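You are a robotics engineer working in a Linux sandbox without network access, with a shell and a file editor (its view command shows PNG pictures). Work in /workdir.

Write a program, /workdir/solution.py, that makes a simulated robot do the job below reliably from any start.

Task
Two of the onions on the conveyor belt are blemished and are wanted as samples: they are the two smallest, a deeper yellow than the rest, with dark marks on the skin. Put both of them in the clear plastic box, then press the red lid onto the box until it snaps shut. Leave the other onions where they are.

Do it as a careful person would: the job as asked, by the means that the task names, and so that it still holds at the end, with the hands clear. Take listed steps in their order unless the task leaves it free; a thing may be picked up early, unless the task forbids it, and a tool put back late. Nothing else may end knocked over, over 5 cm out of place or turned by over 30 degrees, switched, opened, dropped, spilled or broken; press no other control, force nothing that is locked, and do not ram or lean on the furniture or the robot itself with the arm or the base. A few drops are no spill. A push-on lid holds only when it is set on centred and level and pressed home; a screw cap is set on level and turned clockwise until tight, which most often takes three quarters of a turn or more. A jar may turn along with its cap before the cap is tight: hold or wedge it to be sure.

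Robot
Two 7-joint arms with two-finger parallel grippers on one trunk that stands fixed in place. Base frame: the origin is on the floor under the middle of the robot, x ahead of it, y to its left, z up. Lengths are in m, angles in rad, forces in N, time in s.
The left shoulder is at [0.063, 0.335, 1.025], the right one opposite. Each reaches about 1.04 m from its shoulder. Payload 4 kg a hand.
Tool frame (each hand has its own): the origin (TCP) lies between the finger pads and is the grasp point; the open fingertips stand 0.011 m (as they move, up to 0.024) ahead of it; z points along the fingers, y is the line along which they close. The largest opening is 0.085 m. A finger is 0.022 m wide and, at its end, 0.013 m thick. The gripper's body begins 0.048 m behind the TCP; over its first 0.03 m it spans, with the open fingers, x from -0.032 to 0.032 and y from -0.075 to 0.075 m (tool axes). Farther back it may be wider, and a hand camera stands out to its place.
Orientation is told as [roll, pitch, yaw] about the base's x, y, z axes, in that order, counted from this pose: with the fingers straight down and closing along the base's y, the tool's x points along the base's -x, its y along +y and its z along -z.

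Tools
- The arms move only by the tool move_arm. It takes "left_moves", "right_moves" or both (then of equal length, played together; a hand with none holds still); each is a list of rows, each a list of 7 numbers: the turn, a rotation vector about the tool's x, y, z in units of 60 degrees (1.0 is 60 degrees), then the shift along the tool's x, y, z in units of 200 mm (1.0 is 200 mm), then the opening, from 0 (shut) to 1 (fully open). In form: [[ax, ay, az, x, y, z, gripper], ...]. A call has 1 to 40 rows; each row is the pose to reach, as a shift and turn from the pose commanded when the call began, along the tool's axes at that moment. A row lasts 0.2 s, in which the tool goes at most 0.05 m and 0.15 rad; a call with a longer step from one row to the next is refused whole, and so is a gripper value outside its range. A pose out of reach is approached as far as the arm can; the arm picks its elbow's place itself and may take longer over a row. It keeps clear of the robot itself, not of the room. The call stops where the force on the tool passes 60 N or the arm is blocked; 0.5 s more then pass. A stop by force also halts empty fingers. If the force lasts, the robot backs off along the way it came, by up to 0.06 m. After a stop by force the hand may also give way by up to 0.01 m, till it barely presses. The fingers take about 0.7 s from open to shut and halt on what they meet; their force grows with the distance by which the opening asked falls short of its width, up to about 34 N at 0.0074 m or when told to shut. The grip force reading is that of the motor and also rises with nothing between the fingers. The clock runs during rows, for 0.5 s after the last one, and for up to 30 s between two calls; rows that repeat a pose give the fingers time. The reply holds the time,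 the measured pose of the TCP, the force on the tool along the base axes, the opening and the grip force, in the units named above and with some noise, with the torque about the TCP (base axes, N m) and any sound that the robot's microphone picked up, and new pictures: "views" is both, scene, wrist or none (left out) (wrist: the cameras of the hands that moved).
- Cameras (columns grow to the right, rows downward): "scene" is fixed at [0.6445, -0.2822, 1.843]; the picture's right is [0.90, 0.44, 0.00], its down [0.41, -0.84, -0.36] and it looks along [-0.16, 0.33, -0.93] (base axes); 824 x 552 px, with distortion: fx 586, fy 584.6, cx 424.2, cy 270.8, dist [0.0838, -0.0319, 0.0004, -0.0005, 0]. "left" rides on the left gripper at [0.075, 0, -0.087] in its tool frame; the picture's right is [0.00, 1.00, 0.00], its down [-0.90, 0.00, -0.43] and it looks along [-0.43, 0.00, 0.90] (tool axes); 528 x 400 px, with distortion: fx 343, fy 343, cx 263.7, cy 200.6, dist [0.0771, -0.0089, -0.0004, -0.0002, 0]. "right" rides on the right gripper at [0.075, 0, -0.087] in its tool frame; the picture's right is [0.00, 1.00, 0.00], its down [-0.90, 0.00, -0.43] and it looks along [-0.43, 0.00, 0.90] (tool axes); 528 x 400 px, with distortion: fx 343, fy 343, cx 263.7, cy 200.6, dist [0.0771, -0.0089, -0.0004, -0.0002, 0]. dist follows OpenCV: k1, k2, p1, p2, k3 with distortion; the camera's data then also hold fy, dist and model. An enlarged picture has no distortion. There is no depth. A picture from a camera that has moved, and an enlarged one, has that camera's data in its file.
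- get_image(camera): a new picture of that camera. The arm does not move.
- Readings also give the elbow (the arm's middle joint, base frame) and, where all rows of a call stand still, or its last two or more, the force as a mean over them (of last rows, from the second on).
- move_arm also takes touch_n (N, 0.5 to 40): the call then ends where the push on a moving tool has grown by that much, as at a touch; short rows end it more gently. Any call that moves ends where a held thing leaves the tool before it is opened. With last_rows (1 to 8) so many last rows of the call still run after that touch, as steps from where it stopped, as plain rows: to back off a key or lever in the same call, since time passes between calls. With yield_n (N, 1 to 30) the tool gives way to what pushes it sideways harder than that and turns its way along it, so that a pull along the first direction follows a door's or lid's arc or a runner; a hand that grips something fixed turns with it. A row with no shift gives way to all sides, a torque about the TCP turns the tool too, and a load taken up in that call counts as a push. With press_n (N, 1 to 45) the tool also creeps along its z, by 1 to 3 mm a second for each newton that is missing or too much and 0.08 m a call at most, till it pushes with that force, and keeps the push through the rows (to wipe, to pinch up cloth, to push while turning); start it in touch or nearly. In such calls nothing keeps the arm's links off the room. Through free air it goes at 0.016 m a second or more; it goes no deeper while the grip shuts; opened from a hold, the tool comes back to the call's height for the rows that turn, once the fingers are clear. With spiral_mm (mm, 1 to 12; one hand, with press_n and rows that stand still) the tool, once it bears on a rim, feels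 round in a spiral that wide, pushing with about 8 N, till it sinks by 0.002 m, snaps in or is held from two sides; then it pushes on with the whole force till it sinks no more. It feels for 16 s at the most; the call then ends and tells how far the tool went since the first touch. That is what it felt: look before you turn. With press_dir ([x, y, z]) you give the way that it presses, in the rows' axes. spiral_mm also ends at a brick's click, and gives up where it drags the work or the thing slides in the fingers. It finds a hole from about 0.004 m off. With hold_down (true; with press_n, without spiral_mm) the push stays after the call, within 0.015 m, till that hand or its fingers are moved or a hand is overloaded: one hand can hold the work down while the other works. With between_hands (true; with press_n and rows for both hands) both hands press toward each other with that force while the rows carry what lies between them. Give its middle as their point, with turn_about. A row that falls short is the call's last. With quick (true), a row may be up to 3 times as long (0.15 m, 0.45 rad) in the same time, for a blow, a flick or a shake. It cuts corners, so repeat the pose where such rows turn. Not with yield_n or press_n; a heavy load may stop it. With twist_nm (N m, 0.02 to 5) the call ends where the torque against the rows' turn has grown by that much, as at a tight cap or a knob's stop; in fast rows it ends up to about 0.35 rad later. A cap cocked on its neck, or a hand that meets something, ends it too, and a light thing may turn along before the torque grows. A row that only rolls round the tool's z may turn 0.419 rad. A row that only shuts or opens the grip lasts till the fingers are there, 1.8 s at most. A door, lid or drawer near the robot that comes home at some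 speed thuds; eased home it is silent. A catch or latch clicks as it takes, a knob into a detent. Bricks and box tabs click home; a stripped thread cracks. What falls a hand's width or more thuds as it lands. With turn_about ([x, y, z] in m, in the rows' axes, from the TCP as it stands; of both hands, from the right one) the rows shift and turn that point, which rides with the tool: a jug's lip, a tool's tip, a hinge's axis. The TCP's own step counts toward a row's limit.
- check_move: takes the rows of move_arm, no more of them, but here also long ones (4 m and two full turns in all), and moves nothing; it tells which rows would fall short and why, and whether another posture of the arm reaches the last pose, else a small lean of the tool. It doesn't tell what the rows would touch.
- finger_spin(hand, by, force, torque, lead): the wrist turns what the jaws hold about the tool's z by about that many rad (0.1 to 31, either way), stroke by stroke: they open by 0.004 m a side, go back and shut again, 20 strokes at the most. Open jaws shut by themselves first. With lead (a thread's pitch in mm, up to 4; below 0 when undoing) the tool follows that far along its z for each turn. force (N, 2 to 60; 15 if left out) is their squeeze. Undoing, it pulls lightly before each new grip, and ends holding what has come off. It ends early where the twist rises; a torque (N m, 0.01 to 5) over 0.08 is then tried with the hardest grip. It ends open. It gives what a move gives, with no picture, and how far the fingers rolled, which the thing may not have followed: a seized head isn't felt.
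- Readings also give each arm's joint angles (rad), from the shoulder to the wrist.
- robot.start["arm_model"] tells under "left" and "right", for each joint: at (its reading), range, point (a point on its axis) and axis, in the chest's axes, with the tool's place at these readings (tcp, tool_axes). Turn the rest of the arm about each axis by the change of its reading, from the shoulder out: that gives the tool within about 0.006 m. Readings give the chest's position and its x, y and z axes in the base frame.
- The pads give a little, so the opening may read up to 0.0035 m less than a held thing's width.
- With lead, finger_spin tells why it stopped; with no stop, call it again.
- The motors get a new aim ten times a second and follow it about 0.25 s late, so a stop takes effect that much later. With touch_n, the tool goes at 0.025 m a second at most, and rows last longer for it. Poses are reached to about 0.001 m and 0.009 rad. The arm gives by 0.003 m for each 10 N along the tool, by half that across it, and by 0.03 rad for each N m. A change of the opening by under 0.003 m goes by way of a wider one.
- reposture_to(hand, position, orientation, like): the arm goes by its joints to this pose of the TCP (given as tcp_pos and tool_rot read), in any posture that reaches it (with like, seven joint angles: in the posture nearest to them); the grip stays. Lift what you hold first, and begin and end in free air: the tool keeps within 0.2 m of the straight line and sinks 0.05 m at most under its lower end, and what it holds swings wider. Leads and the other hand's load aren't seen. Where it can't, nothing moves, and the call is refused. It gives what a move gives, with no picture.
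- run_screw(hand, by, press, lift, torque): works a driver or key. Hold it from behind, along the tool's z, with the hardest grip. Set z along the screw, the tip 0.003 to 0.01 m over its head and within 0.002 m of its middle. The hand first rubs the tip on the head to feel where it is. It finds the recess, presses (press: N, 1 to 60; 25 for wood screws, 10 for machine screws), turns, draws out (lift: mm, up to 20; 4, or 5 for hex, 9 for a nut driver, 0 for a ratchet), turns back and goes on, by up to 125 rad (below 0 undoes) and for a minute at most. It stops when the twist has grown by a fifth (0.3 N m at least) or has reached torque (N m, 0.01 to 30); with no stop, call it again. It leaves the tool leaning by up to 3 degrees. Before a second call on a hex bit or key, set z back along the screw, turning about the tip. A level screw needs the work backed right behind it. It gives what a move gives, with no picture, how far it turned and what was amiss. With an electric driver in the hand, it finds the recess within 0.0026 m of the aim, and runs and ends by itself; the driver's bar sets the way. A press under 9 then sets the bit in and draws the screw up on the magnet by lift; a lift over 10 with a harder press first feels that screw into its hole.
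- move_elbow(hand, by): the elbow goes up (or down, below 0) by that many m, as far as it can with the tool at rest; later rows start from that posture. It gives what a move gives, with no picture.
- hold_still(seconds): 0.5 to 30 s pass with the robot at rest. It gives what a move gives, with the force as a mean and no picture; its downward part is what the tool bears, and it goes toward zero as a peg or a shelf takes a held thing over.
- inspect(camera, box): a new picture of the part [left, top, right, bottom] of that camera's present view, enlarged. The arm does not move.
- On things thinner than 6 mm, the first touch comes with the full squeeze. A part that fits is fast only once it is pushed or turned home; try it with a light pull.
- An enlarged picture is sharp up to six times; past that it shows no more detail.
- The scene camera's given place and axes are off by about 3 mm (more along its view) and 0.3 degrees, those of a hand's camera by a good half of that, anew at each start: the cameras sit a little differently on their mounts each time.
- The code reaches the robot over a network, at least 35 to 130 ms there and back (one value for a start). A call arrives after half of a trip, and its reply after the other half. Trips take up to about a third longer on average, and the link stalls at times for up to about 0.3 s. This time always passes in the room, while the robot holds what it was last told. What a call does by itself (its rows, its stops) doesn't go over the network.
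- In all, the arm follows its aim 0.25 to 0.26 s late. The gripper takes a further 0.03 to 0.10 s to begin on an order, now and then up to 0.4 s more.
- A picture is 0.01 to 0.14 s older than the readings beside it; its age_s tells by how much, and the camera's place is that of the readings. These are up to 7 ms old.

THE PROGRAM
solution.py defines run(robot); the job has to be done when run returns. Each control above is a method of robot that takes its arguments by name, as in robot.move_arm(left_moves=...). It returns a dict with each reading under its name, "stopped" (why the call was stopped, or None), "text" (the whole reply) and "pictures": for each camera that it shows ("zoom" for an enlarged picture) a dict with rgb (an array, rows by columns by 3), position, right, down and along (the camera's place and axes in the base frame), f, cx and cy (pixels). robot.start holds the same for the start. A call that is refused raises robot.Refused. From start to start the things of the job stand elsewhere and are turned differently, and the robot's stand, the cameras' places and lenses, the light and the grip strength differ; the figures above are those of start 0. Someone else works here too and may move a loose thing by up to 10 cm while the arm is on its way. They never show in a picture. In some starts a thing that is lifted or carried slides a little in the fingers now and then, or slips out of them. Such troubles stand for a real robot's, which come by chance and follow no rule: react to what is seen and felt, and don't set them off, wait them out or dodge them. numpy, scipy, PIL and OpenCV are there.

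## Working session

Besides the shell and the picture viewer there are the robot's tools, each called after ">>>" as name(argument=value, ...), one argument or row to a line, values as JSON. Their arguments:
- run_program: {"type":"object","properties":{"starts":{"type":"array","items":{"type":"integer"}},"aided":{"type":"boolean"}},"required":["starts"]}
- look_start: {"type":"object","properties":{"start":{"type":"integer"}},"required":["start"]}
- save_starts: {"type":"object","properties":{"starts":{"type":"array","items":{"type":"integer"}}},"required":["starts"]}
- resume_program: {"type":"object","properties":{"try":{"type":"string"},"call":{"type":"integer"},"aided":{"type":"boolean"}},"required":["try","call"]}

Start 0 reads:
time_s: 0.0
left_tcp_pos: [0.327, 0.1858, 1.2077]
left_tool_rot: [0.0, 0.0, 0.0]
left_ft_force: [-0.9, 0.0, 0.1]
left_torque: [0.03, -0.03, 0.0]
left_opening: 0.0849
left_finger_force: 0.1
left_joint angles: [0.529, -0.007, 0.038, 1.347, 0.0, 1.801, 2.651]
left_elbow: [0.0585, 0.3336, 1.4453]
right_tcp_pos: [0.3532, -0.1297, 1.1961]
right_tool_rot: [0.0, 0.0, 0.0]
right_ft_force: [0.5, -0.2, -0.7]
right_torque: [0.0, 0.02, 0.0]
right_opening: 0.085
right_finger_force: 0.1
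right_joint angles: [0.574, 0.113, -0.024, 1.258, 0.003, 1.772, 2.543]
right_elbow: [0.1028, -0.3085, 1.4442]
chest position: [-0.0001, 0.0, 1.0248]
chest axes: [[1.0, 0.0, 0.0], [0.0, 1.0, 0.0], [0.0, 0.0, 1.0]]
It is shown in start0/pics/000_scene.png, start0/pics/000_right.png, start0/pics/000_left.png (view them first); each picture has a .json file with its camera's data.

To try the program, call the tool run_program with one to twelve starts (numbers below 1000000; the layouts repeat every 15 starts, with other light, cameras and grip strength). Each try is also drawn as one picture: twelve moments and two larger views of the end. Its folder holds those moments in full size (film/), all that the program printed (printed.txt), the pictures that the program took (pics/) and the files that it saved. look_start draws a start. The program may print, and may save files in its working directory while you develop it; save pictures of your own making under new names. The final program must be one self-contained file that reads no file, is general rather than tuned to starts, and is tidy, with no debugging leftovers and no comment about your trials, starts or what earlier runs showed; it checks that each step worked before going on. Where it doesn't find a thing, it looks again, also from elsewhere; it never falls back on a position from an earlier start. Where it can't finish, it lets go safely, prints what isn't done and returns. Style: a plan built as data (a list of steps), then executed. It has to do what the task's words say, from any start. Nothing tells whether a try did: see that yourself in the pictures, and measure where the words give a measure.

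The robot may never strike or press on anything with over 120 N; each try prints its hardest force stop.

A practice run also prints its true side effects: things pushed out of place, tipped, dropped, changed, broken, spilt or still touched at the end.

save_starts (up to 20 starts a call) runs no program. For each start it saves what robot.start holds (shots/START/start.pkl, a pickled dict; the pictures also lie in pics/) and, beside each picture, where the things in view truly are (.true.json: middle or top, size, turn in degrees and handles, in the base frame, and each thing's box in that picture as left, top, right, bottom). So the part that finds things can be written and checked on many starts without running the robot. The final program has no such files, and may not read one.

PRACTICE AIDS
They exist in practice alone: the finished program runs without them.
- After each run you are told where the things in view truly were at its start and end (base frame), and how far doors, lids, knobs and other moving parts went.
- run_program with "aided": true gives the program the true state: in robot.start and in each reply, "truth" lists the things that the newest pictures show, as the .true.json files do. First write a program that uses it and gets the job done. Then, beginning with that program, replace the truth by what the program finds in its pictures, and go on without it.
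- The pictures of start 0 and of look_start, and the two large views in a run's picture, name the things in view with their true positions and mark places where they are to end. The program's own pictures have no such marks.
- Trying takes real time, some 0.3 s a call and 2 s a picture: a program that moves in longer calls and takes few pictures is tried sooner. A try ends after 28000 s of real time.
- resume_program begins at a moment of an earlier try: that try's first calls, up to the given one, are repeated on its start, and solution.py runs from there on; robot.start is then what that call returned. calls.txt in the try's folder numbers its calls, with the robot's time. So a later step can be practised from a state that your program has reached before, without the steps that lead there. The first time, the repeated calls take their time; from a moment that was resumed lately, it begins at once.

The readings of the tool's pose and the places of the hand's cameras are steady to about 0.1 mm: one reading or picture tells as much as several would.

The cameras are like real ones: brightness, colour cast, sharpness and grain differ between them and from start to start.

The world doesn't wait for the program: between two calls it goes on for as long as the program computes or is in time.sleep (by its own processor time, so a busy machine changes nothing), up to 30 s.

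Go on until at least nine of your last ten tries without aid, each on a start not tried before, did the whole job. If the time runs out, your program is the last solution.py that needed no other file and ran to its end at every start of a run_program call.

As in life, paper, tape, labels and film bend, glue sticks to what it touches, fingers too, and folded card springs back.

```bash
cd /workdir; ls -laR . | head -50; cat start0/pics/*.json; nproc; python3 -c "import cv2, scipy, numpy; print(cv2.__version__, scipy.__version__, numpy.__version__)"
```

```text
.:
total 16
drwxr-xr-x  4 agent agent 4096 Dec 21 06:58 .
drwxr-xr-x 22 root  root  4096 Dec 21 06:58 ..
drwxr-xr-x  2 agent agent 4096 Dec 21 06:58 pics
drwxr-xr-x  3 agent agent 4096 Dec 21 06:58 start0

./pics:
total 8
drwxr-xr-x 2 agent agent 4096 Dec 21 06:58 .
drwxr-xr-x 4 agent agent 4096 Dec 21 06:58 ..

./start0:
total 12
drwxr-xr-x 3 agent agent 4096 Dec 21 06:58 .
drwxr-xr-x 4 agent agent 4096 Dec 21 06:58 ..
drwxr-xr-x 2 agent agent 4096 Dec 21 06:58 pics

./start0/pics:
total 1160
drwxr-xr-x 2 agent agent   4096 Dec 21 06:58 .
drwxr-xr-x 3 agent agent   4096 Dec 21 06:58 ..
-rw-r--r-- 1 agent agent    274 Jan  1  1970 000_left.json
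-rw-r--r-- 1 agent agent 274291 Jan  1  1970 000_left.png
-rw-r--r-- 1 agent agent    274 Jan  1  1970 000_right.json
-rw-r--r-- 1 agent agent 258178 Jan  1  1970 000_right.png
-rw-r--r-- 1 agent agent    275 Jan  1  1970 000_scene.json
-rw-r--r-- 1 agent agent 629159 Jan  1  1970 000_scene.png
{"position": [0.2521, 0.1866, 1.2956], "right": [0.0006, 1.0, 0.001], "down": [0.9032, -0.0009, 0.4291], "along": [0.4291, 0.0006, -0.9032], "f": 343.0, "cx": 263.7, "cy": 200.6, "fy": 343.0, "dist": [0.0771, -0.0089, -0.0004, -0.0002, 0], "model": "radial", "age_s": 0.048}{"position": [0.277, -0.1296, 1.2828], "right": [0.0007, 1.0, 0.0008], "down": [0.9032, -0.001, 0.4292], "along": [0.4292, 0.0004, -0.9032], "f": 343.0, "cx": 263.7, "cy": 200.6, "fy": 343.0, "dist": [0.0771, -0.0089, -0.0004, -0.0002, 0], "model": "radial", "age_s": 0.041}{"position": [0.6445, -0.2822, 1.843], "right": [0.8997, 0.4365, 0.0], "down": [0.4065, -0.8379, -0.3642], "along": [-0.159, 0.3277, -0.9313], "f": 586.0, "cx": 424.2, "cy": 270.8, "fy": 584.6, "dist": [0.0838, -0.0319, 0.0004, -0.0005, 0], "model": "radial", "age_s": 0.024}2
4.12.0 1.16.1 2.3.5
```

View /workdir/start0/pics/000_scene.png

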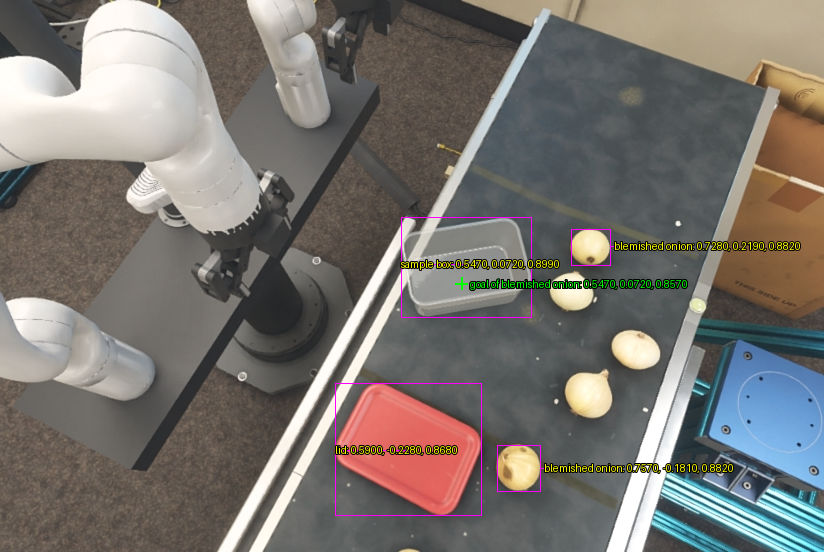

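View /workdir/start0/pics/000_right.png

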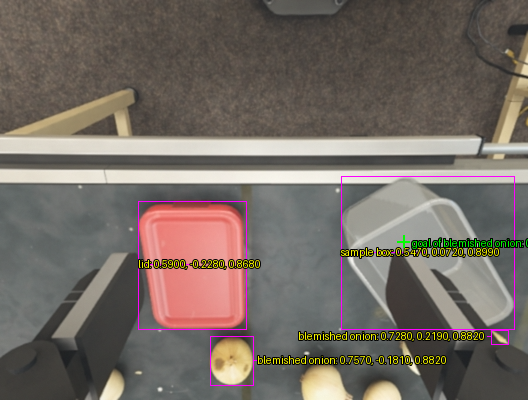

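View /workdir/start0/pics/000_left.png

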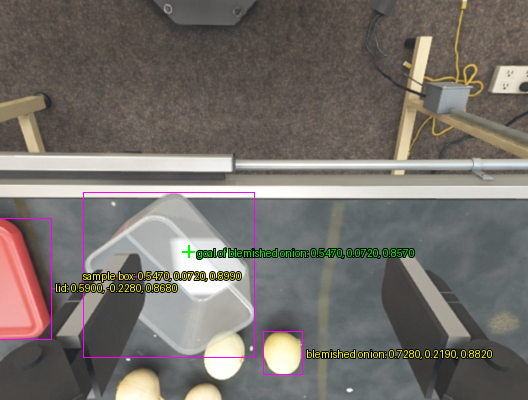

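>>> save_starts(
  starts=[0,1,2,3,4,5,6,7,8,9,10,11,12,13,14,15,16,17,18,19],
)

```text
shots/0: start.pkl, pics/000_scene.true.json, pics/000_right.true.json, pics/000_left.true.json
shots/1: start.pkl, pics/000_scene.true.json, pics/000_right.true.json, pics/000_left.true.json
shots/2: start.pkl, pics/000_scene.true.json, pics/000_right.true.json, pics/000_left.true.json
shots/3: start.pkl, pics/000_scene.true.json, pics/000_right.true.json, pics/000_left.true.json
shots/4: start.pkl, pics/000_scene.true.json, pics/000_right.true.json, pics/000_left.true.json
shots/5: start.pkl, pics/000_scene.true.json, pics/000_right.true.json, pics/000_left.true.json
shots/6: start.pkl, pics/000_scene.true.json, pics/000_right.true.json, pics/000_left.true.json
shots/7: start.pkl, pics/000_scene.true.json, pics/000_right.true.json, pics/000_left.true.json
shots/8: start.pkl, pics/000_scene.true.json, pics/000_right.true.json, pics/000_left.true.json
shots/9: start.pkl, pics/000_scene.true.json, pics/000_right.true.json, pics/000_left.true.json
shots/10: start.pkl, pics/000_scene.true.json, pics/000_right.true.json, pics/000_left.true.json
shots/11: start.pkl, pics/000_scene.true.json, pics/000_right.true.json, pics/000_left.true.json
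shots/12: start.pkl, pics/000_scene.true.json, pics/000_right.true.json, pics/000_left.true.json
shots/13: start.pkl, pics/000_scene.true.json, pics/000_right.true.json, pics/000_left.true.json
shots/14: start.pkl, pics/000_scene.true.json, pics/000_right.true.json, pics/000_left.true.json
shots/15: start.pkl, pics/000_scene.true.json, pics/000_right.true.json, pics/000_left.true.json
shots/16: start.pkl, pics/000_scene.true.json, pics/000_right.true.json, pics/000_left.true.json
shots/17: start.pkl, pics/000_scene.true.json, pics/000_right.true.json, pics/000_left.true.json
shots/18: start.pkl, pics/000_scene.true.json, pics/000_right.true.json, pics/000_left.true.json
shots/19: start.pkl, pics/000_scene.true.json, pics/000_right.true.json, pics/000_left.true.json
```

```bash
cd /workdir; ls -R shots/0; cat shots/0/pics/000_scene.true.json; echo; cat shots/1/pics/000_scene.true.json; python3 -c "
import pickle
s=pickle.load(open('shots/0/start.pkl','rb'))
for k,v in s.items():
    if k=='pictures':
        for c,p in v.items(): print(c,{a:(b.shape if a=='rgb' else b) for a,b in p.items()})
    else: print(k,repr(v))
"
```

```text
shots/0:
pics
start.pkl

shots/0/pics:
000_left.json
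000_left.png
000_left.true.json
000_right.json
000_right.png
000_right.true.json
000_scene.json
000_scene.png
000_scene.true.json
{"time_s": 0.0, "things": [{"name": "blemished onion", "centre": [0.728, 0.219, 0.882], "size": [0.065, 0.064, 0.065], "yaw": 29.0, "tilt": 0, "foot_top_z": [0.85, 0.915], "box": [571, 229, 610, 265]}, {"name": "sample box", "centre": [0.547, 0.072, 0.899], "size": [0.202, 0.132, 0.098], "yaw": -144.0, "tilt": 0, "foot_top_z": [0.85, 0.948], "box": [401, 217, 531, 317]}, {"name": "blemished onion", "centre": [0.757, -0.181, 0.882], "size": [0.067, 0.065, 0.064], "yaw": -65.0, "tilt": 0, "foot_top_z": [0.85, 0.914], "box": [497, 445, 540, 491]}, {"name": "lid", "centre": [0.59, -0.228, 0.868], "size": [0.21, 0.14, 0.017], "yaw": 0.0, "tilt": 0, "foot_top_z": [0.86, 0.877], "box": [335, 383, 481, 515]}]}
{"time_s": 0.0, "things": [{"name": "blemished onion", "centre": [0.778, 0.262, 0.882], "size": [0.065, 0.064, 0.065], "yaw": 86.0, "tilt": 0, "foot_top_z": [0.85, 0.915], "box": [396, 377, 439, 420]}, {"name": "sample box", "centre": [0.61, 0.39, 0.899], "size": [0.202, 0.132, 0.098], "yaw": -162.0, "tilt": 0, "foot_top_z": [0.85, 0.948], "box": [484, 238, 586, 381]}, {"name": "blemished onion", "centre": [0.9, 0.072, 0.882], "size": [0.067, 0.065, 0.064], "yaw": 100.0, "tilt": 0, "foot_top_z": [0.85, 0.914], "box": [248, 424, 294, 471]}, {"name": "lid", "centre": [0.64, 0.015, 0.868], "size": [0.21, 0.14, 0.017], "yaw": 0.0, "tilt": 0, "foot_top_z": [0.86, 0.877], "box": [229, 199, 347, 343]}, {"name": "onion", "centre": [0.724, -0.145, 0.883], "size": [0.075, 0.072, 0.067], "yaw": 0.0, "tilt": 0, "foot_top_z": [0.85, 0.917], "box": [144, 271, 194, 318]}, {"name": "onion", "centre": [0.778, 0.365, 0.885], "size": [0.073, 0.066, 0.071], "yaw":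 0.0, "tilt": 0, "foot_top_z": [0.85, 0.921], "box": [462, 392, 509, 443]}]}stopped None
text 'time_s: 0.0\nleft_tcp_pos: [0.327, 0.1858, 1.2077]\nleft_tool_rot: [0.0, 0.0, 0.0]\nleft_ft_force: [-0.9, 0.0, 0.1]\nleft_torque: [0.03, -0.03, 0.0]\nleft_opening: 0.0849\nleft_finger_force: 0.1\nleft_joint angles: [0.529, -0.007, 0.038, 1.347, 0.0, 1.801, 2.651]\nleft_elbow: [0.0585, 0.3336, 1.4453]\nright_tcp_pos: [0.3532, -0.1297, 1.1961]\nright_tool_rot: [0.0, 0.0, 0.0]\nright_ft_force: [0.5, -0.2, -0.7]\nright_torque: [0.0, 0.02, 0.0]\nright_opening: 0.085\nright_finger_force: 0.1\nright_joint angles: [0.574, 0.113, -0.024, 1.258, 0.003, 1.772, 2.543]\nright_elbow: [0.1028, -0.3085, 1.4442]\nchest position: [-0.0001, 0.0, 1.0248]\nchest axes: [[1.0, 0.0, 0.0], [0.0, 1.0, 0.0], [0.0, 0.0, 1.0]]'
time_s 0.0
left_tcp_pos [0.327, 0.1858, 1.2077]
left_tool_rot [0.0, 0.0, 0.0]
left_ft_force [-0.9, 0.0, 0.1]
left_torque [0.03, -0.03, 0.0]
left_opening 0.0849
left_finger_force 0.1
left_joint angles [0.529, -0.007, 0.038, 1.347, 0.0, 1.801, 2.651]
left_elbow [0.0585, 0.3336, 1.4453]
right_tcp_pos [0.3532, -0.1297, 1.1961]
right_tool_rot [0.0, 0.0, 0.0]
right_ft_force [0.5, -0.2, -0.7]
right_torque [0.0, 0.02, 0.0]
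right_opening 0.085
right_finger_force 0.1
right_joint angles [0.574, 0.113, -0.024, 1.258, 0.003, 1.772, 2.543]
right_elbow [0.1028, -0.3085, 1.4442]
chest position [-0.0001, 0.0, 1.0248]
chest axes [[1.0, 0.0, 0.0], [0.0, 1.0, 0.0], [0.0, 0.0, 1.0]]
scene {'position': array([ 0.6445, -0.2822,  1.843 ]), 'right': array([0.8997, 0.4365, 0.    ]), 'down': array([ 0.4065, -0.8379, -0.3642]), 'along': array([-0.159 ,  0.3277, -0.9313]), 'f': 586.0, 'cx': 424.2, 'cy': 270.8, 'fy': 584.6, 'dist': array([ 0.0838, -0.0319,  0.0004, -0.0005,  0.    ]), 'model': 'radial', 'age_s': 0.024, 'rgb': (552, 824, 3)}
right {'position': array([ 0.277 , -0.1296,  1.2828]), 'right': array([7.e-04, 1.e+00, 8.e-04]), 'down': array([ 0.9032, -0.001 ,  0.4292]), 'along': array([ 4.292e-01,  4.000e-04, -9.032e-01]), 'f': 343.0, 'cx': 263.7, 'cy': 200.6, 'fy': 343.0, 'dist': array([ 0.0771, -0.0089, -0.0004, -0.0002,  0.    ]), 'model': 'radial', 'age_s': 0.041, 'rgb': (400, 528, 3)}
left {'position': array([0.2521, 0.1866, 1.2956]), 'right': array([6.e-04, 1.e+00, 1.e-03]), 'down': array([ 9.032e-01, -9.000e-04,  4.291e-01]), 'along': array([ 4.291e-01,  6.000e-04, -9.032e-01]), 'f': 343.0, 'cx': 263.7, 'cy': 200.6, 'fy': 343.0, 'dist': array([ 0.0771, -0.0089, -0.0004, -0.0002,  0.    ]), 'model': 'radial', 'age_s': 0.048, 'rgb': (400, 528, 3)}
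arm_model {'left': {'at': [0.52936, -0.00716, 0.03857, 1.34739, 0.00017, 1.80153, 2.65081], 'range': [[-3.05433, 3.05433], [-2.19911, 2.19911], [-3.05433, 3.05433], [0.03491, 2.53073], [-3.05433, 3.05433], [-2.04204, 2.04204], [-3.05433, 3.05433]], 'point': [[0.06, 0.33, -0.1284], [0.0627, 0.3346, 0.0], [0.0646, 0.3409, 0.2104], [0.0603, 0.336, 0.4208], [0.2363, 0.2348, 0.4684], [0.3272, 0.186, 0.4926], [0.3271, 0.1859, 0.3252]], 'axis': [[0.0, 0.0, -1.0], [0.505, 0.8631, 0.0], [-0.0062, 0.0036, 1.0], [0.4713, 0.882, -0.0003], [0.8586, -0.4588, 0.2286], [0.4713, 0.882, 0.0], [-0.0001, 0.0, -1.0]], 'slides': [False, False, False, False, False, False, False], 'tcp': [0.3271, 0.1859, 0.1831], 'tool_axes': [[-1.0, 0.0, 0.0001], [0.0, 1.0, 0.0], [-0.0001, 0.0, -1.0]]}, 'right': {'at': [0.57456, 0.11257, -0.02531, 1.25786, 0.00279, 1.77116, 2.5426], 'range': [[-3.05433, 3.05433], [-2.19911, 2.19911], [-3.05433, 3.05433], [0.03491, 2.53073], [-3.05433, 3.05433], [-2.04204, 2.04204], [-3.05433, 3.05433]], 'point': [[0.06, -0.33, -0.1284], [0.0629, -0.3345, 0.0], [0.0862, -0.327, 0.209], [0.1025, -0.3089, 0.4181], [0.2676, -0.1885, 0.4596], [0.3532, -0.1298, 0.4807], [0.3531, -0.1296, 0.3132]], 'axis': [[0.0, 0.0, 1.0], [-0.5434, 0.8394, 0.0], [-0.0944, -0.0611, -0.9937], [-0.5643, 0.8256, 0.0028], [-0.8094, -0.5526, -0.199], [-0.5639, 0.8259, 0.0001], [0.0, -0.0001, 1.0]], 'slides': [False, False, False, False, False, False, False], 'tcp': [0.3531, -0.1296, 0.1712], 'tool_axes': [[-1.0, -0.0001, 0.0], [-0.0001, 1.0, 0.0001], [0.0, 0.0001, -1.0]]}}
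```

```bash
cd /workdir; mkdir -p dev; cat > dev/sheet.py <<'E'
import pickle,cv2,numpy as np,sys
def sheet(ids,cam,out,cols=3,sc=0.75):
    ims=[]
    for i in ids:
        s=pickle.load(open(f'shots/{i}/start.pkl','rb'))
        im=np.ascontiguousarray(s['pictures'][cam]['rgb'][:,:,::-1])
        im=cv2.resize(im,None,fx=sc,fy=sc,interpolation=cv2.INTER_AREA)
        cv2.putText(im,str(i),(5,25),0,0.9,(0,255,0),2)
        ims.append(im)
    H=max(i.shape[0] for i in ims);W=max(i.shape[1] for i in ims)
    ims=[cv2.copyMakeBorder(i,0,H-i.shape[0],0,W-i.shape[1],0) for i in ims]
    while len(ims)%cols: ims.append(ims[0]*0)
    cv2.imwrite(out,np.vstack([np.hstack(ims[i:i+cols]) for i in range(0,len(ims),cols)]))
sheet(range(0,9),'scene','dev/s_a.png')
sheet(range(9,18),'scene','dev/s_b.png')
E
python3 dev/sheet.py
```

```text
(no output)
```

View /workdir/dev/s_a.png

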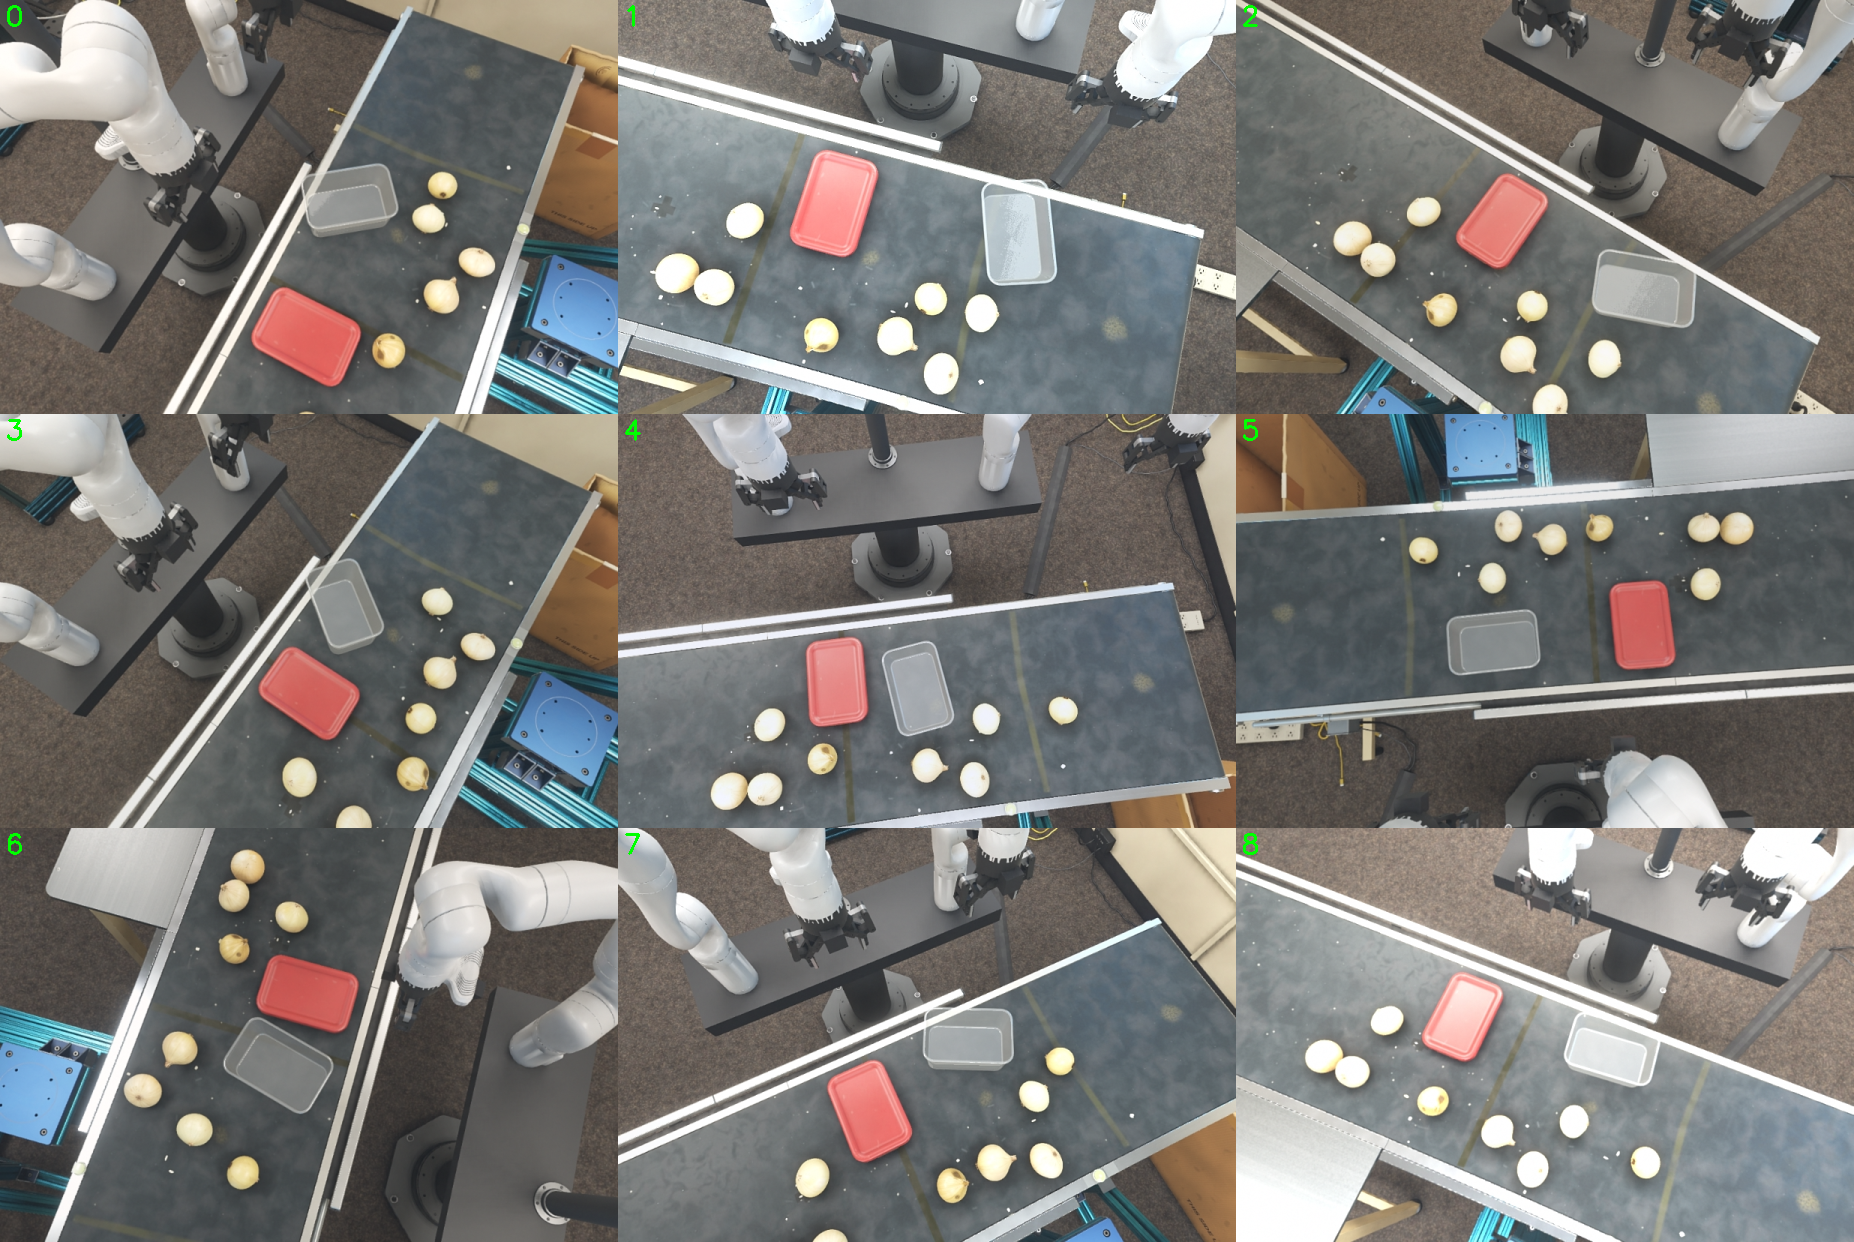

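View /workdir/dev/s_b.png

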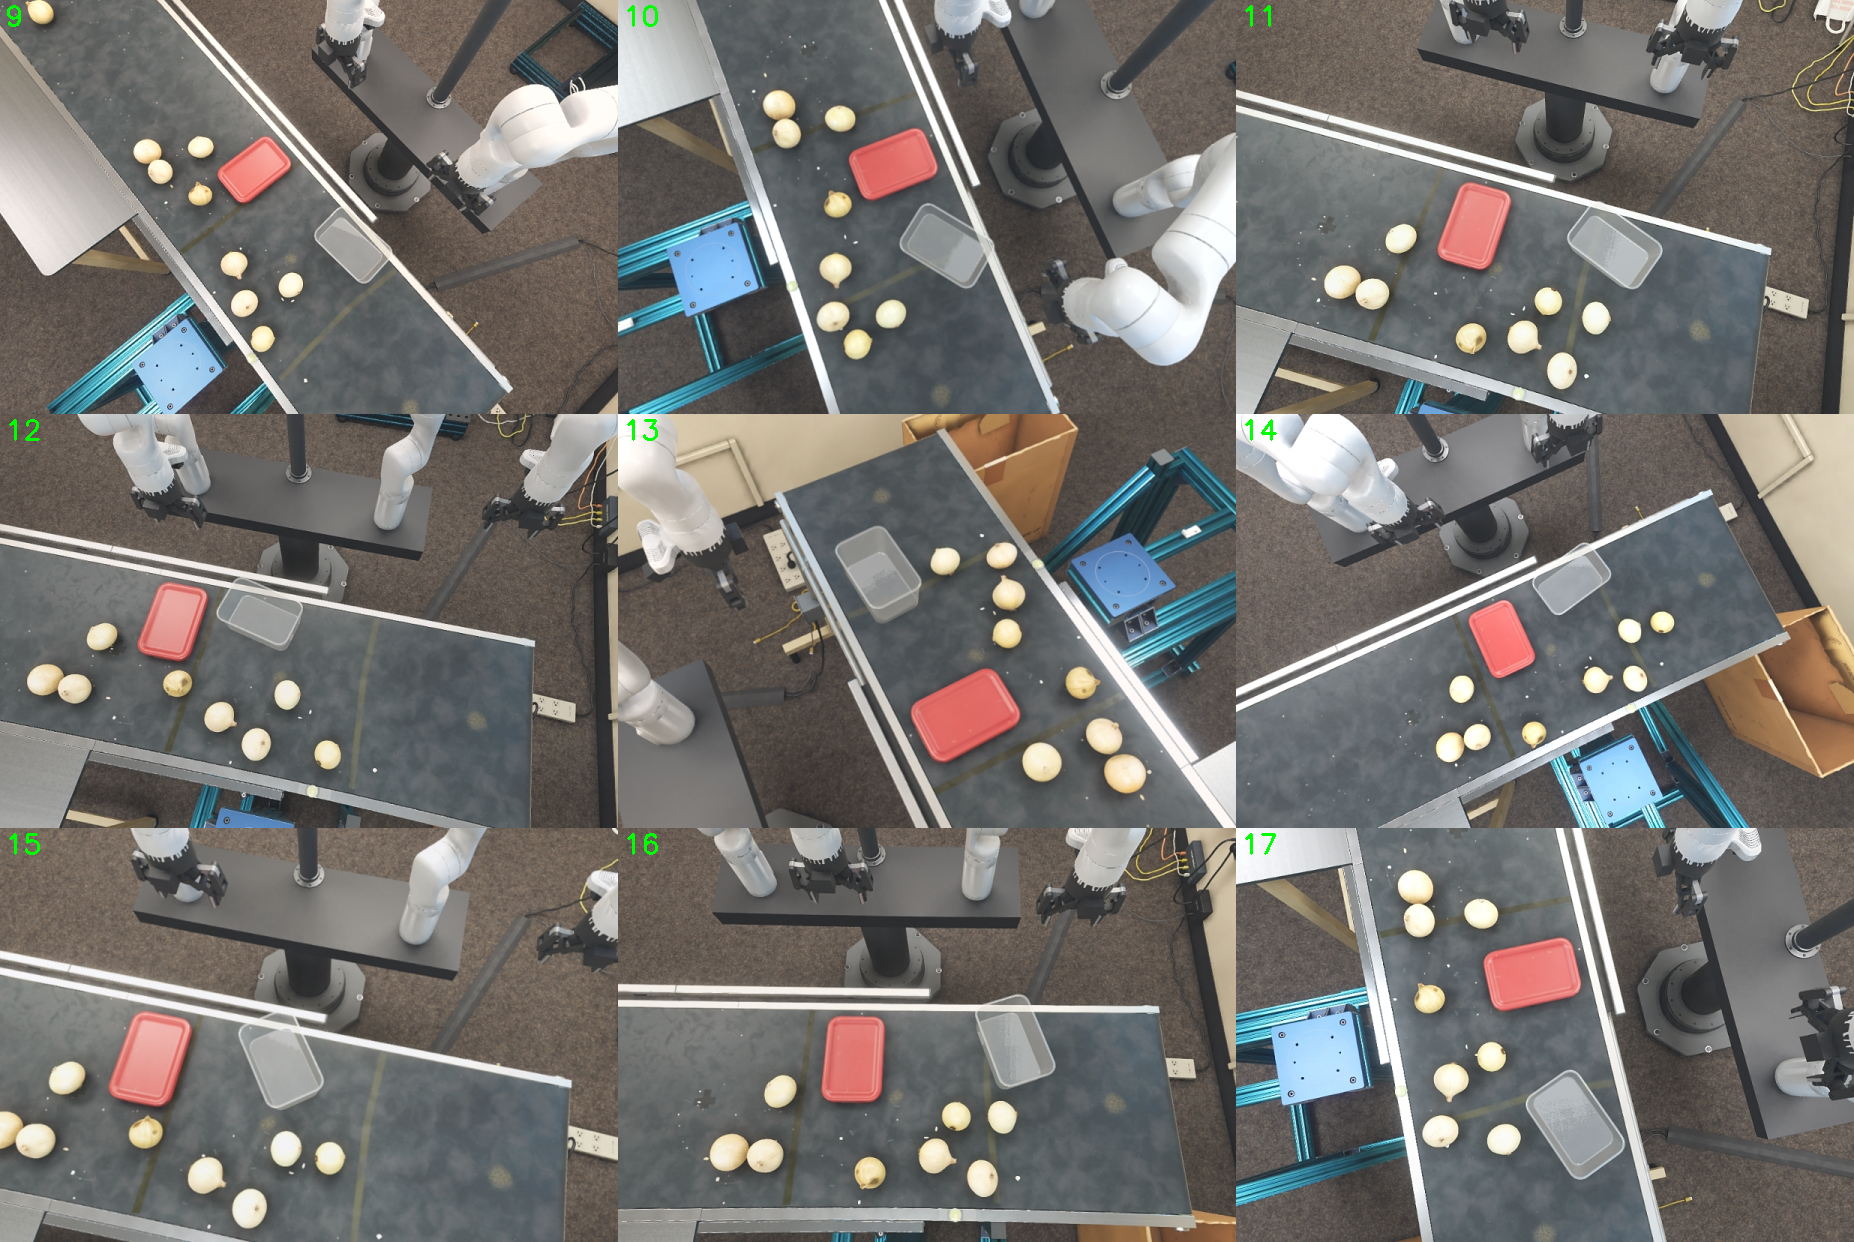

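```bash
cd /workdir; python3 -c "
import pickle,json,numpy as np
for i in range(20):
    s=pickle.load(open(f'shots/{i}/start.pkl','rb'))
    T={}
    for c in ['scene','left','right']:
        for t in json.load(open(f'shots/{i}/pics/000_{c}.true.json'))['things']:
            T[(t['name'],tuple(t['centre']))]=t
    p=s['pictures']['scene']
    print(i,'cam',p['position'],p['along'],p['f'],p['rgb'].shape,'L',s['left_tcp_pos'],'R',s['right_tcp_pos'],s['chest position'],s['pictures']['left']['f'])
    for k,t in sorted(T.items()): print('    ',t['name'],t['centre'],t['size'],t['yaw'],t['foot_top_z'])
"
```

```text
0 cam [ 0.6445 -0.2822  1.843 ] [-0.159   0.3277 -0.9313] 586.0 (552, 824, 3) L [0.327, 0.1858, 1.2077] R [0.3532, -0.1297, 1.1961] [-0.0001, 0.0, 1.0248] 343.0
     blemished onion [0.728, 0.219, 0.882] [0.065, 0.064, 0.065] 29.0 [0.85, 0.915]
     blemished onion [0.757, -0.181, 0.882] [0.067, 0.065, 0.064] -65.0 [0.85, 0.914]
     lid [0.59, -0.228, 0.868] [0.21, 0.14, 0.017] 0.0 [0.86, 0.877]
     sample box [0.547, 0.072, 0.899] [0.202, 0.132, 0.098] -144.0 [0.85, 0.948]
1 cam [0.7595 0.2646 1.899 ] [-0.1735 -0.0459 -0.9838] 662.9 (552, 824, 3) L [0.4194, 0.4537, 1.1388] R [0.4597, 0.0075, 1.1392] [0.0001, -0.0, 1.0247] 343.0
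     blemished onion [0.778, 0.262, 0.882] [0.065, 0.064, 0.065] 86.0 [0.85, 0.915]
     blemished onion [0.9, 0.072, 0.882] [0.067, 0.065, 0.064] 100.0 [0.85, 0.914]
     lid [0.64, 0.015, 0.868] [0.21, 0.14, 0.017] 0.0 [0.86, 0.877]
     onion [0.724, -0.145, 0.883] [0.075, 0.072, 0.067] 0.0 [0.85, 0.917]
     onion [0.778, 0.365, 0.885] [0.073, 0.066, 0.071] 0.0 [0.85, 0.921]
     sample box [0.61, 0.39, 0.899] [0.202, 0.132, 0.098] -162.0 [0.85, 0.948]
2 cam [0.8645 0.2494 1.8683] [-0.3034 -0.1931 -0.9331] 602.1 (552, 824, 3) L [0.3028, 0.2233, 1.2302] R [0.3678, -0.0782, 1.1748] [0.0001, 0.0, 1.0247] 343.0
     blemished onion [0.77, 0.13, 0.882] [0.065, 0.064, 0.065] -67.0 [0.85, 0.915]
     blemished onion [0.878, -0.027, 0.882] [0.067, 0.065, 0.064] 46.0 [0.85, 0.914]
     lid [0.64, -0.038, 0.868] [0.21, 0.14, 0.017] 0.0 [0.86, 0.877]
     sample box [0.622, 0.308, 0.899] [0.202, 0.132, 0.098] -68.0 [0.85, 0.948]
3 cam [ 0.755  -0.2509  1.8418] [-0.1945  0.2897 -0.9372] 561.9 (552, 824, 3) L [0.35, 0.1381, 1.2155] R [0.3609, -0.1061, 1.1859] [-0.0001, 0.0001, 1.0247] 343.0
     blemished onion [0.879, -0.028, 0.882] [0.065, 0.064, 0.065] -75.0 [0.85, 0.915]
     blemished onion [0.917, -0.137, 0.882] [0.067, 0.065, 0.064] 98.0 [0.85, 0.914]
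     lid [0.64, -0.114, 0.868] [0.21, 0.14, 0.017] 0.0 [0.86, 0.877]
     sample box [0.6, 0.09, 0.899] [0.202, 0.132, 0.098] 143.0 [0.85, 0.948]
4 cam [0.7904 0.0597 2.0059] [-0.2428  0.0311 -0.9696] 605.9 (552, 824, 3) L [0.3055, 0.5753, 1.1389] R [0.3413, -0.1578, 1.2079] [-0.0002, -0.0, 1.0248] 343.0
     blemished onion [0.78, 0.367, 0.882] [0.065, 0.064, 0.065] -95.0 [0.85, 0.915]
     blemished onion [0.818, -0.212, 0.882] [0.067, 0.065, 0.064] -153.0 [0.85, 0.914]
     lid [0.64, -0.169, 0.868] [0.21, 0.14, 0.017] 0.0 [0.86, 0.877]
     sample box [0.689, 0.029, 0.899] [0.202, 0.132, 0.098] -172.0 [0.85, 0.948]
5 cam [0.4788 0.0089 1.9477] [ 0.1738 -0.0138 -0.9847] 602.4 (552, 824, 3) L [0.3243, 0.1909, 1.2352] R [0.3644, -0.094, 1.1386] [-0.0, 0.0, 1.0248] 343.0
     blemished onion [0.862, 0.292, 0.882] [0.065, 0.064, 0.065] -77.0 [0.85, 0.915]
     blemished onion [0.887, -0.142, 0.882] [0.067, 0.065, 0.064] 163.0 [0.85, 0.914]
     lid [0.64, -0.221, 0.868] [0.21, 0.14, 0.017] 0.0 [0.86, 0.877]
     sample box [0.615, 0.128, 0.899] [0.202, 0.132, 0.098] 92.0 [0.85, 0.948]
6 cam [0.4621 0.0739 2.0495] [ 0.0666 -0.2276 -0.9715] 741.4 (552, 824, 3) L [0.4633, 0.5814, 1.1386] R [0.3949, -0.2355, 1.1614] [0.0, 0.0, 1.0249] 343.0
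     blemished onion [0.606, 0.127, 0.882] [0.065, 0.064, 0.065] 89.0 [0.85, 0.915]
     blemished onion [0.776, -0.33, 0.882] [0.067, 0.065, 0.064] -28.0 [0.85, 0.914]
     lid [0.59, -0.279, 0.868] [0.21, 0.14, 0.017] 0.0 [0.86, 0.877]
     onion [0.674, -0.439, 0.883] [0.075, 0.072, 0.067] 0.0 [0.85, 0.917]
     sample box [0.596, -0.096, 0.899] [0.202, 0.132, 0.098] 166.0 [0.85, 0.948]
7 cam [ 0.8102 -0.075   1.8381] [-0.3115  0.1485 -0.9386] 561.9 (552, 824, 3) L [0.3926, 0.2392, 1.1712] R [0.3715, -0.0598, 1.171] [0.0, -0.0001, 1.025] 343.0
     blemished onion [0.681, 0.31, 0.882] [0.065, 0.064, 0.065] 138.0 [0.85, 0.915]
     blemished onion [0.817, -0.041, 0.882] [0.067, 0.065, 0.064] -168.0 [0.85, 0.914]
     lid [0.59, -0.138, 0.868] [0.21, 0.14, 0.017] 0.0 [0.86, 0.877]
     onion [0.728, 0.212, 0.885] [0.073, 0.066, 0.071] 0.0 [0.85, 0.921]
     sample box [0.549, 0.131, 0.899] [0.202, 0.132, 0.098] -117.0 [0.85, 0.948]
8 cam [0.8661 0.0276 1.8955] [-0.2572 -0.1063 -0.9605] 575.3 (552, 824, 3) L [0.3395, 0.1623, 1.1844] R [0.4344, -0.1491, 1.1385] [0.0001, 0.0001, 1.0248] 343.0
     blemished onion [0.8, 0.225, 0.882] [0.065, 0.064, 0.065] 32.0 [0.85, 0.915]
     blemished onion [0.858, -0.277, 0.882] [0.067, 0.065, 0.064] -180.0 [0.85, 0.914]
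     lid [0.64, -0.307, 0.868] [0.21, 0.14, 0.017] 0.0 [0.86, 0.877]
     sample box [0.598, 0.063, 0.899] [0.202, 0.132, 0.098] 95.0 [0.85, 0.948]
9 cam [0.7387 0.2488 1.9393] [-0.1597 -0.1858 -0.9695] 477.1 (552, 824, 3) L [0.3747, 0.2665, 1.1795] R [0.3583, -0.1152, 1.1759] [-0.0, 0.0001, 1.0247] 343.0
     blemished onion [0.818, -0.204, 0.882] [0.067, 0.065, 0.064] -7.0 [0.85, 0.914]
     blemished onion [0.928, 0.24, 0.882] [0.065, 0.064, 0.065] 56.0 [0.85, 0.915]
     lid [0.64, -0.171, 0.868] [0.21, 0.14, 0.017] 0.0 [0.86, 0.877]
     sample box [0.574, 0.209, 0.899] [0.202, 0.132, 0.098] -84.0 [0.85, 0.948]
10 cam [0.6393 0.3165 1.9251] [-0.0602 -0.1497 -0.9869] 559.0 (552, 824, 3) L [0.448, 0.4387, 1.1386] R [0.4571, -0.0482, 1.1707] [0.0001, -0.0001, 1.0248] 343.0
     blemished onion [0.808, 0.065, 0.882] [0.067, 0.065, 0.064] 32.0 [0.85, 0.914]
     blemished onion [0.876, 0.399, 0.882] [0.065, 0.064, 0.065] 92.0 [0.85, 0.915]
     lid [0.64, 0.013, 0.868] [0.21, 0.14, 0.017] 0.0 [0.86, 0.877]
     onion [0.724, -0.147, 0.883] [0.075, 0.072, 0.067] 0.0 [0.85, 0.917]
     onion [0.778, 0.364, 0.885] [0.073, 0.066, 0.071] 0.0 [0.85, 0.921]
     sample box [0.594, 0.264, 0.899] [0.202, 0.132, 0.098] 127.0 [0.85, 0.948]
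11 cam [0.861  0.1979 1.886 ] [-0.2684 -0.0762 -0.9603] 543.4 (552, 824, 3) L [0.348, 0.3006, 1.2029] R [0.3696, -0.0696, 1.1751] [0.0, 0.0002, 1.0247] 343.0
     blemished onion [0.823, 0.168, 0.882] [0.065, 0.064, 0.065] -88.0 [0.85, 0.915]
     blemished onion [0.948, 0.019, 0.882] [0.067, 0.065, 0.064] 155.0 [0.85, 0.914]
     lid [0.69, -0.063, 0.868] [0.21, 0.14, 0.017] 0.0 [0.86, 0.877]
     sample box [0.658, 0.283, 0.899] [0.202, 0.132, 0.098] 68.0 [0.85, 0.948]
12 cam [0.8951 0.2609 1.9642] [-0.34   -0.07   -0.9378] 564.8 (552, 824, 3) L [0.3069, 0.5763, 1.139] R [0.434, -0.1518, 1.1386] [0.0, 0.0001, 1.0246] 343.0
     blemished onion [0.755, -0.13, 0.882] [0.067, 0.065, 0.064] 162.0 [0.85, 0.914]
     blemished onion [0.848, 0.28, 0.882] [0.065, 0.064, 0.065] 66.0 [0.85, 0.915]
     lid [0.59, -0.199, 0.868] [0.21, 0.14, 0.017] 0.0 [0.86, 0.877]
     onion [0.674, -0.359, 0.883] [0.075, 0.072, 0.067] 0.0 [0.85, 0.917]
     sample box [0.54, 0.038, 0.899] [0.202, 0.132, 0.098] 77.0 [0.85, 0.948]
13 cam [ 0.4191 -0.289   2.0114] [ 0.2137  0.4095 -0.8869] 741.4 (552, 824, 3) L [0.3378, 0.3119, 1.1888] R [0.3767, -0.4781, 1.1389] [0.0, -0.0001, 1.0248] 343.0
     blemished onion [0.811, 0.122, 0.882] [0.065, 0.064, 0.065] 88.0 [0.85, 0.915]
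     blemished onion [0.889, -0.053, 0.882] [0.067, 0.065, 0.064] 76.0 [0.85, 0.914]
     sample box [0.618, 0.381, 0.899] [0.202, 0.132, 0.098] 94.0 [0.85, 0.948]
14 cam [0.7355 0.0797 1.9262] [-0.0844  0.039  -0.9957] 472.9 (552, 824, 3) L [0.3654, 0.2791, 1.189] R [0.3663, -0.0853, 1.1386] [0.0, -0.0, 1.0248] 343.0
     blemished onion [0.796, 0.399, 0.882] [0.065, 0.064, 0.065] 62.0 [0.85, 0.915]
     blemished onion [0.924, -0.074, 0.882] [0.067, 0.065, 0.064] 97.0 [0.85, 0.914]
     lid [0.64, -0.049, 0.868] [0.21, 0.14, 0.017] 0.0 [0.86, 0.877]
     sample box [0.576, 0.206, 0.899] [0.202, 0.132, 0.098] 101.0 [0.85, 0.948]
15 cam [0.7989 0.2129 1.9695] [-0.3029 -0.0624 -0.951 ] 652.8 (552, 824, 3) L [0.3088, 0.5756, 1.1386] R [0.3588, -0.1134, 1.2163] [0.0002, 0.0002, 1.0248] 343.0
     blemished onion [0.728, 0.219, 0.882] [0.065, 0.064, 0.065] 29.0 [0.85, 0.915]
     blemished onion [0.757, -0.181, 0.882] [0.067, 0.065, 0.064] -65.0 [0.85, 0.914]
     lid [0.59, -0.228, 0.868] [0.21, 0.14, 0.017] 0.0 [0.86, 0.877]
     sample box [0.547, 0.072, 0.899] [0.202, 0.132, 0.098] -144.0 [0.85, 0.948]
16 cam [0.89   0.2143 1.8739] [-0.3069 -0.0039 -0.9517] 567.1 (552, 824, 3) L [0.4233, 0.4719, 1.1384] R [0.3759, 0.0172, 1.1387] [-0.0001, -0.0, 1.0249] 343.0
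     blemished onion [0.778, 0.262, 0.882] [0.065, 0.064, 0.065] 86.0 [0.85, 0.915]
     blemished onion [0.9, 0.072, 0.882] [0.067, 0.065, 0.064] 100.0 [0.85, 0.914]
     lid [0.64, 0.015, 0.868] [0.21, 0.14, 0.017] 0.0 [0.86, 0.877]
     onion [0.778, 0.365, 0.885] [0.073, 0.066, 0.071] 0.0 [0.85, 0.921]
     sample box [0.61, 0.39, 0.899] [0.202, 0.132, 0.098] -162.0 [0.85, 0.948]
17 cam [0.6502 0.222  1.9155] [-0.0251 -0.1121 -0.9934] 615.7 (552, 824, 3) L [0.2858, 0.2445, 1.2516] R [0.369, -0.0738, 1.1386] [0.0001, -0.0, 1.0248] 343.0
     blemished onion [0.77, 0.13, 0.882] [0.065, 0.064, 0.065] -67.0 [0.85, 0.915]
     blemished onion [0.878, -0.027, 0.882] [0.067, 0.065, 0.064] 46.0 [0.85, 0.914]
     lid [0.64, -0.038, 0.868] [0.21, 0.14, 0.017] 0.0 [0.86, 0.877]
     sample box [0.622, 0.308, 0.899] [0.202, 0.132, 0.098] -68.0 [0.85, 0.948]
18 cam [0.6557 0.0727 1.8917] [-0.0293 -0.0647 -0.9975] 682.8 (552, 824, 3) L [0.411, 0.2059, 1.1386] R [0.4282, -0.1675, 1.1386] [-0.0001, 0.0, 1.0248] 343.0
     blemished onion [0.879, -0.028, 0.882] [0.065, 0.064, 0.065] -75.0 [0.85, 0.915]
     blemished onion [0.917, -0.137, 0.882] [0.067, 0.065, 0.064] 98.0 [0.85, 0.914]
     lid [0.64, -0.114, 0.868] [0.21, 0.14, 0.017] 0.0 [0.86, 0.877]
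     onion [0.724, -0.274, 0.883] [0.075, 0.072, 0.067] 0.0 [0.85, 0.917]
     onion [0.778, 0.236, 0.885] [0.073, 0.066, 0.071] 0.0 [0.85, 0.921]
     sample box [0.6, 0.09, 0.899] [0.202, 0.132, 0.098] 143.0 [0.85, 0.948]
19 cam [0.6893 0.1265 2.0312] [-0.132   0.0036 -0.9912] 668.0 (552, 824, 3) L [0.3104, 0.5746, 1.1721] R [0.3428, -0.1552, 1.1735] [0.0001, -0.0001, 1.0247] 343.0
     blemished onion [0.78, 0.367, 0.882] [0.065, 0.064, 0.065] -95.0 [0.85, 0.915]
     blemished onion [0.818, -0.212, 0.882] [0.067, 0.065, 0.064] -153.0 [0.85, 0.914]
     lid [0.64, -0.169, 0.868] [0.21, 0.14, 0.017] 0.0 [0.86, 0.877]
     sample box [0.689, 0.029, 0.899] [0.202, 0.132, 0.098] -172.0 [0.85, 0.948]
```

```bash
cd /workdir; cat > dev/lib.py <<'E'
import numpy as np, cv2, math
from scipy.spatial.transform import Rotation as Rot
R0=np.diag([-1.0,1.0,-1.0])
def rot_of(rpy): return Rot.from_euler('xyz',rpy).as_matrix()@R0
def rpy_of(R): return Rot.from_matrix(R@R0).as_euler('xyz').tolist()
class A:
    def __init__(s,robot):
        s.r=robot; s.last=robot.start
        s.pose={h:(np.array(s.last[h+'_tcp_pos']),rot_of(s.last[h+'_tool_rot'])) for h in('left','right')}
        s.g={h:min(1,s.last[h+'_opening']/0.085) for h in s.pose}
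    def sync(s):
        s.pose={h:(np.array(s.last[h+'_tcp_pos']),rot_of(s.last[h+'_tool_rot'])) for h in('left','right')}
    def go(s,step=0.045,hold=0,**kw):
        tg={h:kw.pop(h) for h in('left','right') if h in kw}
        n=1
        for h,(p,R,g) in tg.items():
            p0,Ra=s.pose[h]
            n=max(n,math.ceil(np.linalg.norm(np.array(p)-p0)/step),math.ceil(Rot.from_matrix(Ra.T@R).magnitude()/0.14))
        for h,(p,R,g) in tg.items():
            p0,Ra=s.pose[h]
            rv=Rot.from_matrix(Ra.T@R).as_rotvec()/(math.pi/3); d=Ra.T@(np.array(p)-p0)/0.2
            rows=[[*map(float,rv*k/n),*map(float,d*k/n),float(g)] for k in range(1,n+1)]
            kw[h+'_moves']=rows+[rows[-1]]*hold
            s.pose[h]=(np.array(p,float),R); s.g[h]=g
        s.last=s.r.move_arm(**kw)
        if s.last['stopped']:
            print('STOP',s.last['stopped']); s.sync()
        return s.last
def look(pos,target,xhint=(1,0,0)):
    """tool pose so that the camera at pos looks at target"""
    pos=np.array(pos,float);a=np.array(target)-pos;a/=np.linalg.norm(a)
    d=np.array(xhint,float);d-=a*(a@d);d/=np.linalg.norm(d)
    r=np.cross(d,a)
    C=np.array([[0,1,0],[-0.9032,0,-0.4292],[-0.4292,0,0.9032]]).T
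    R=np.array([r,d,a]).T@C.T
    R=Rot.from_matrix(R).as_matrix()
    return pos-R@np.array([0.075,0,-0.087]),R
E
cat dev/lib.py > solution.py; cat >> solution.py <<'E'
def run(robot):
    a=A(robot)
    print(robot.start.get('truth'))
    r=robot.inspect(camera='scene',box=[325,373,491,525]); print(r['text']); print({k:v for k,v in r['pictures']['zoom'].items() if k!='rgb'})
    robot.inspect(camera='scene',box=[391,207,541,327])
    p,R=look([0.50,-0.228,1.12],[0.62,-0.228,0.86])
    r=a.go(right=(p,R,1),views='wrist'); print(r['text'])
    p,R=look([0.36,-0.228,0.99],[0.62,-0.228,0.84],(0,0,-1))
    print(p,rpy_of(R))
    print(robot.check_move(right_moves=[[0,0,0,0,0,0,1]])['text'])
    r=a.go(right=([0.45,-0.228,0.97],rot_of([0,-0.7,0]),1),views='both'); print(r['text'])
    robot.inspect(camera='right',box=[130,50,400,250])
    r=a.go(right=([0.45,-0.228,1.1],rot_of([0,0,0]),1))
    r=a.go(left=([0.547,0.072,1.07],rot_of([0,0,0.63]),1),views='both'); print(r['text'])
E
```

```text
(no output)
```

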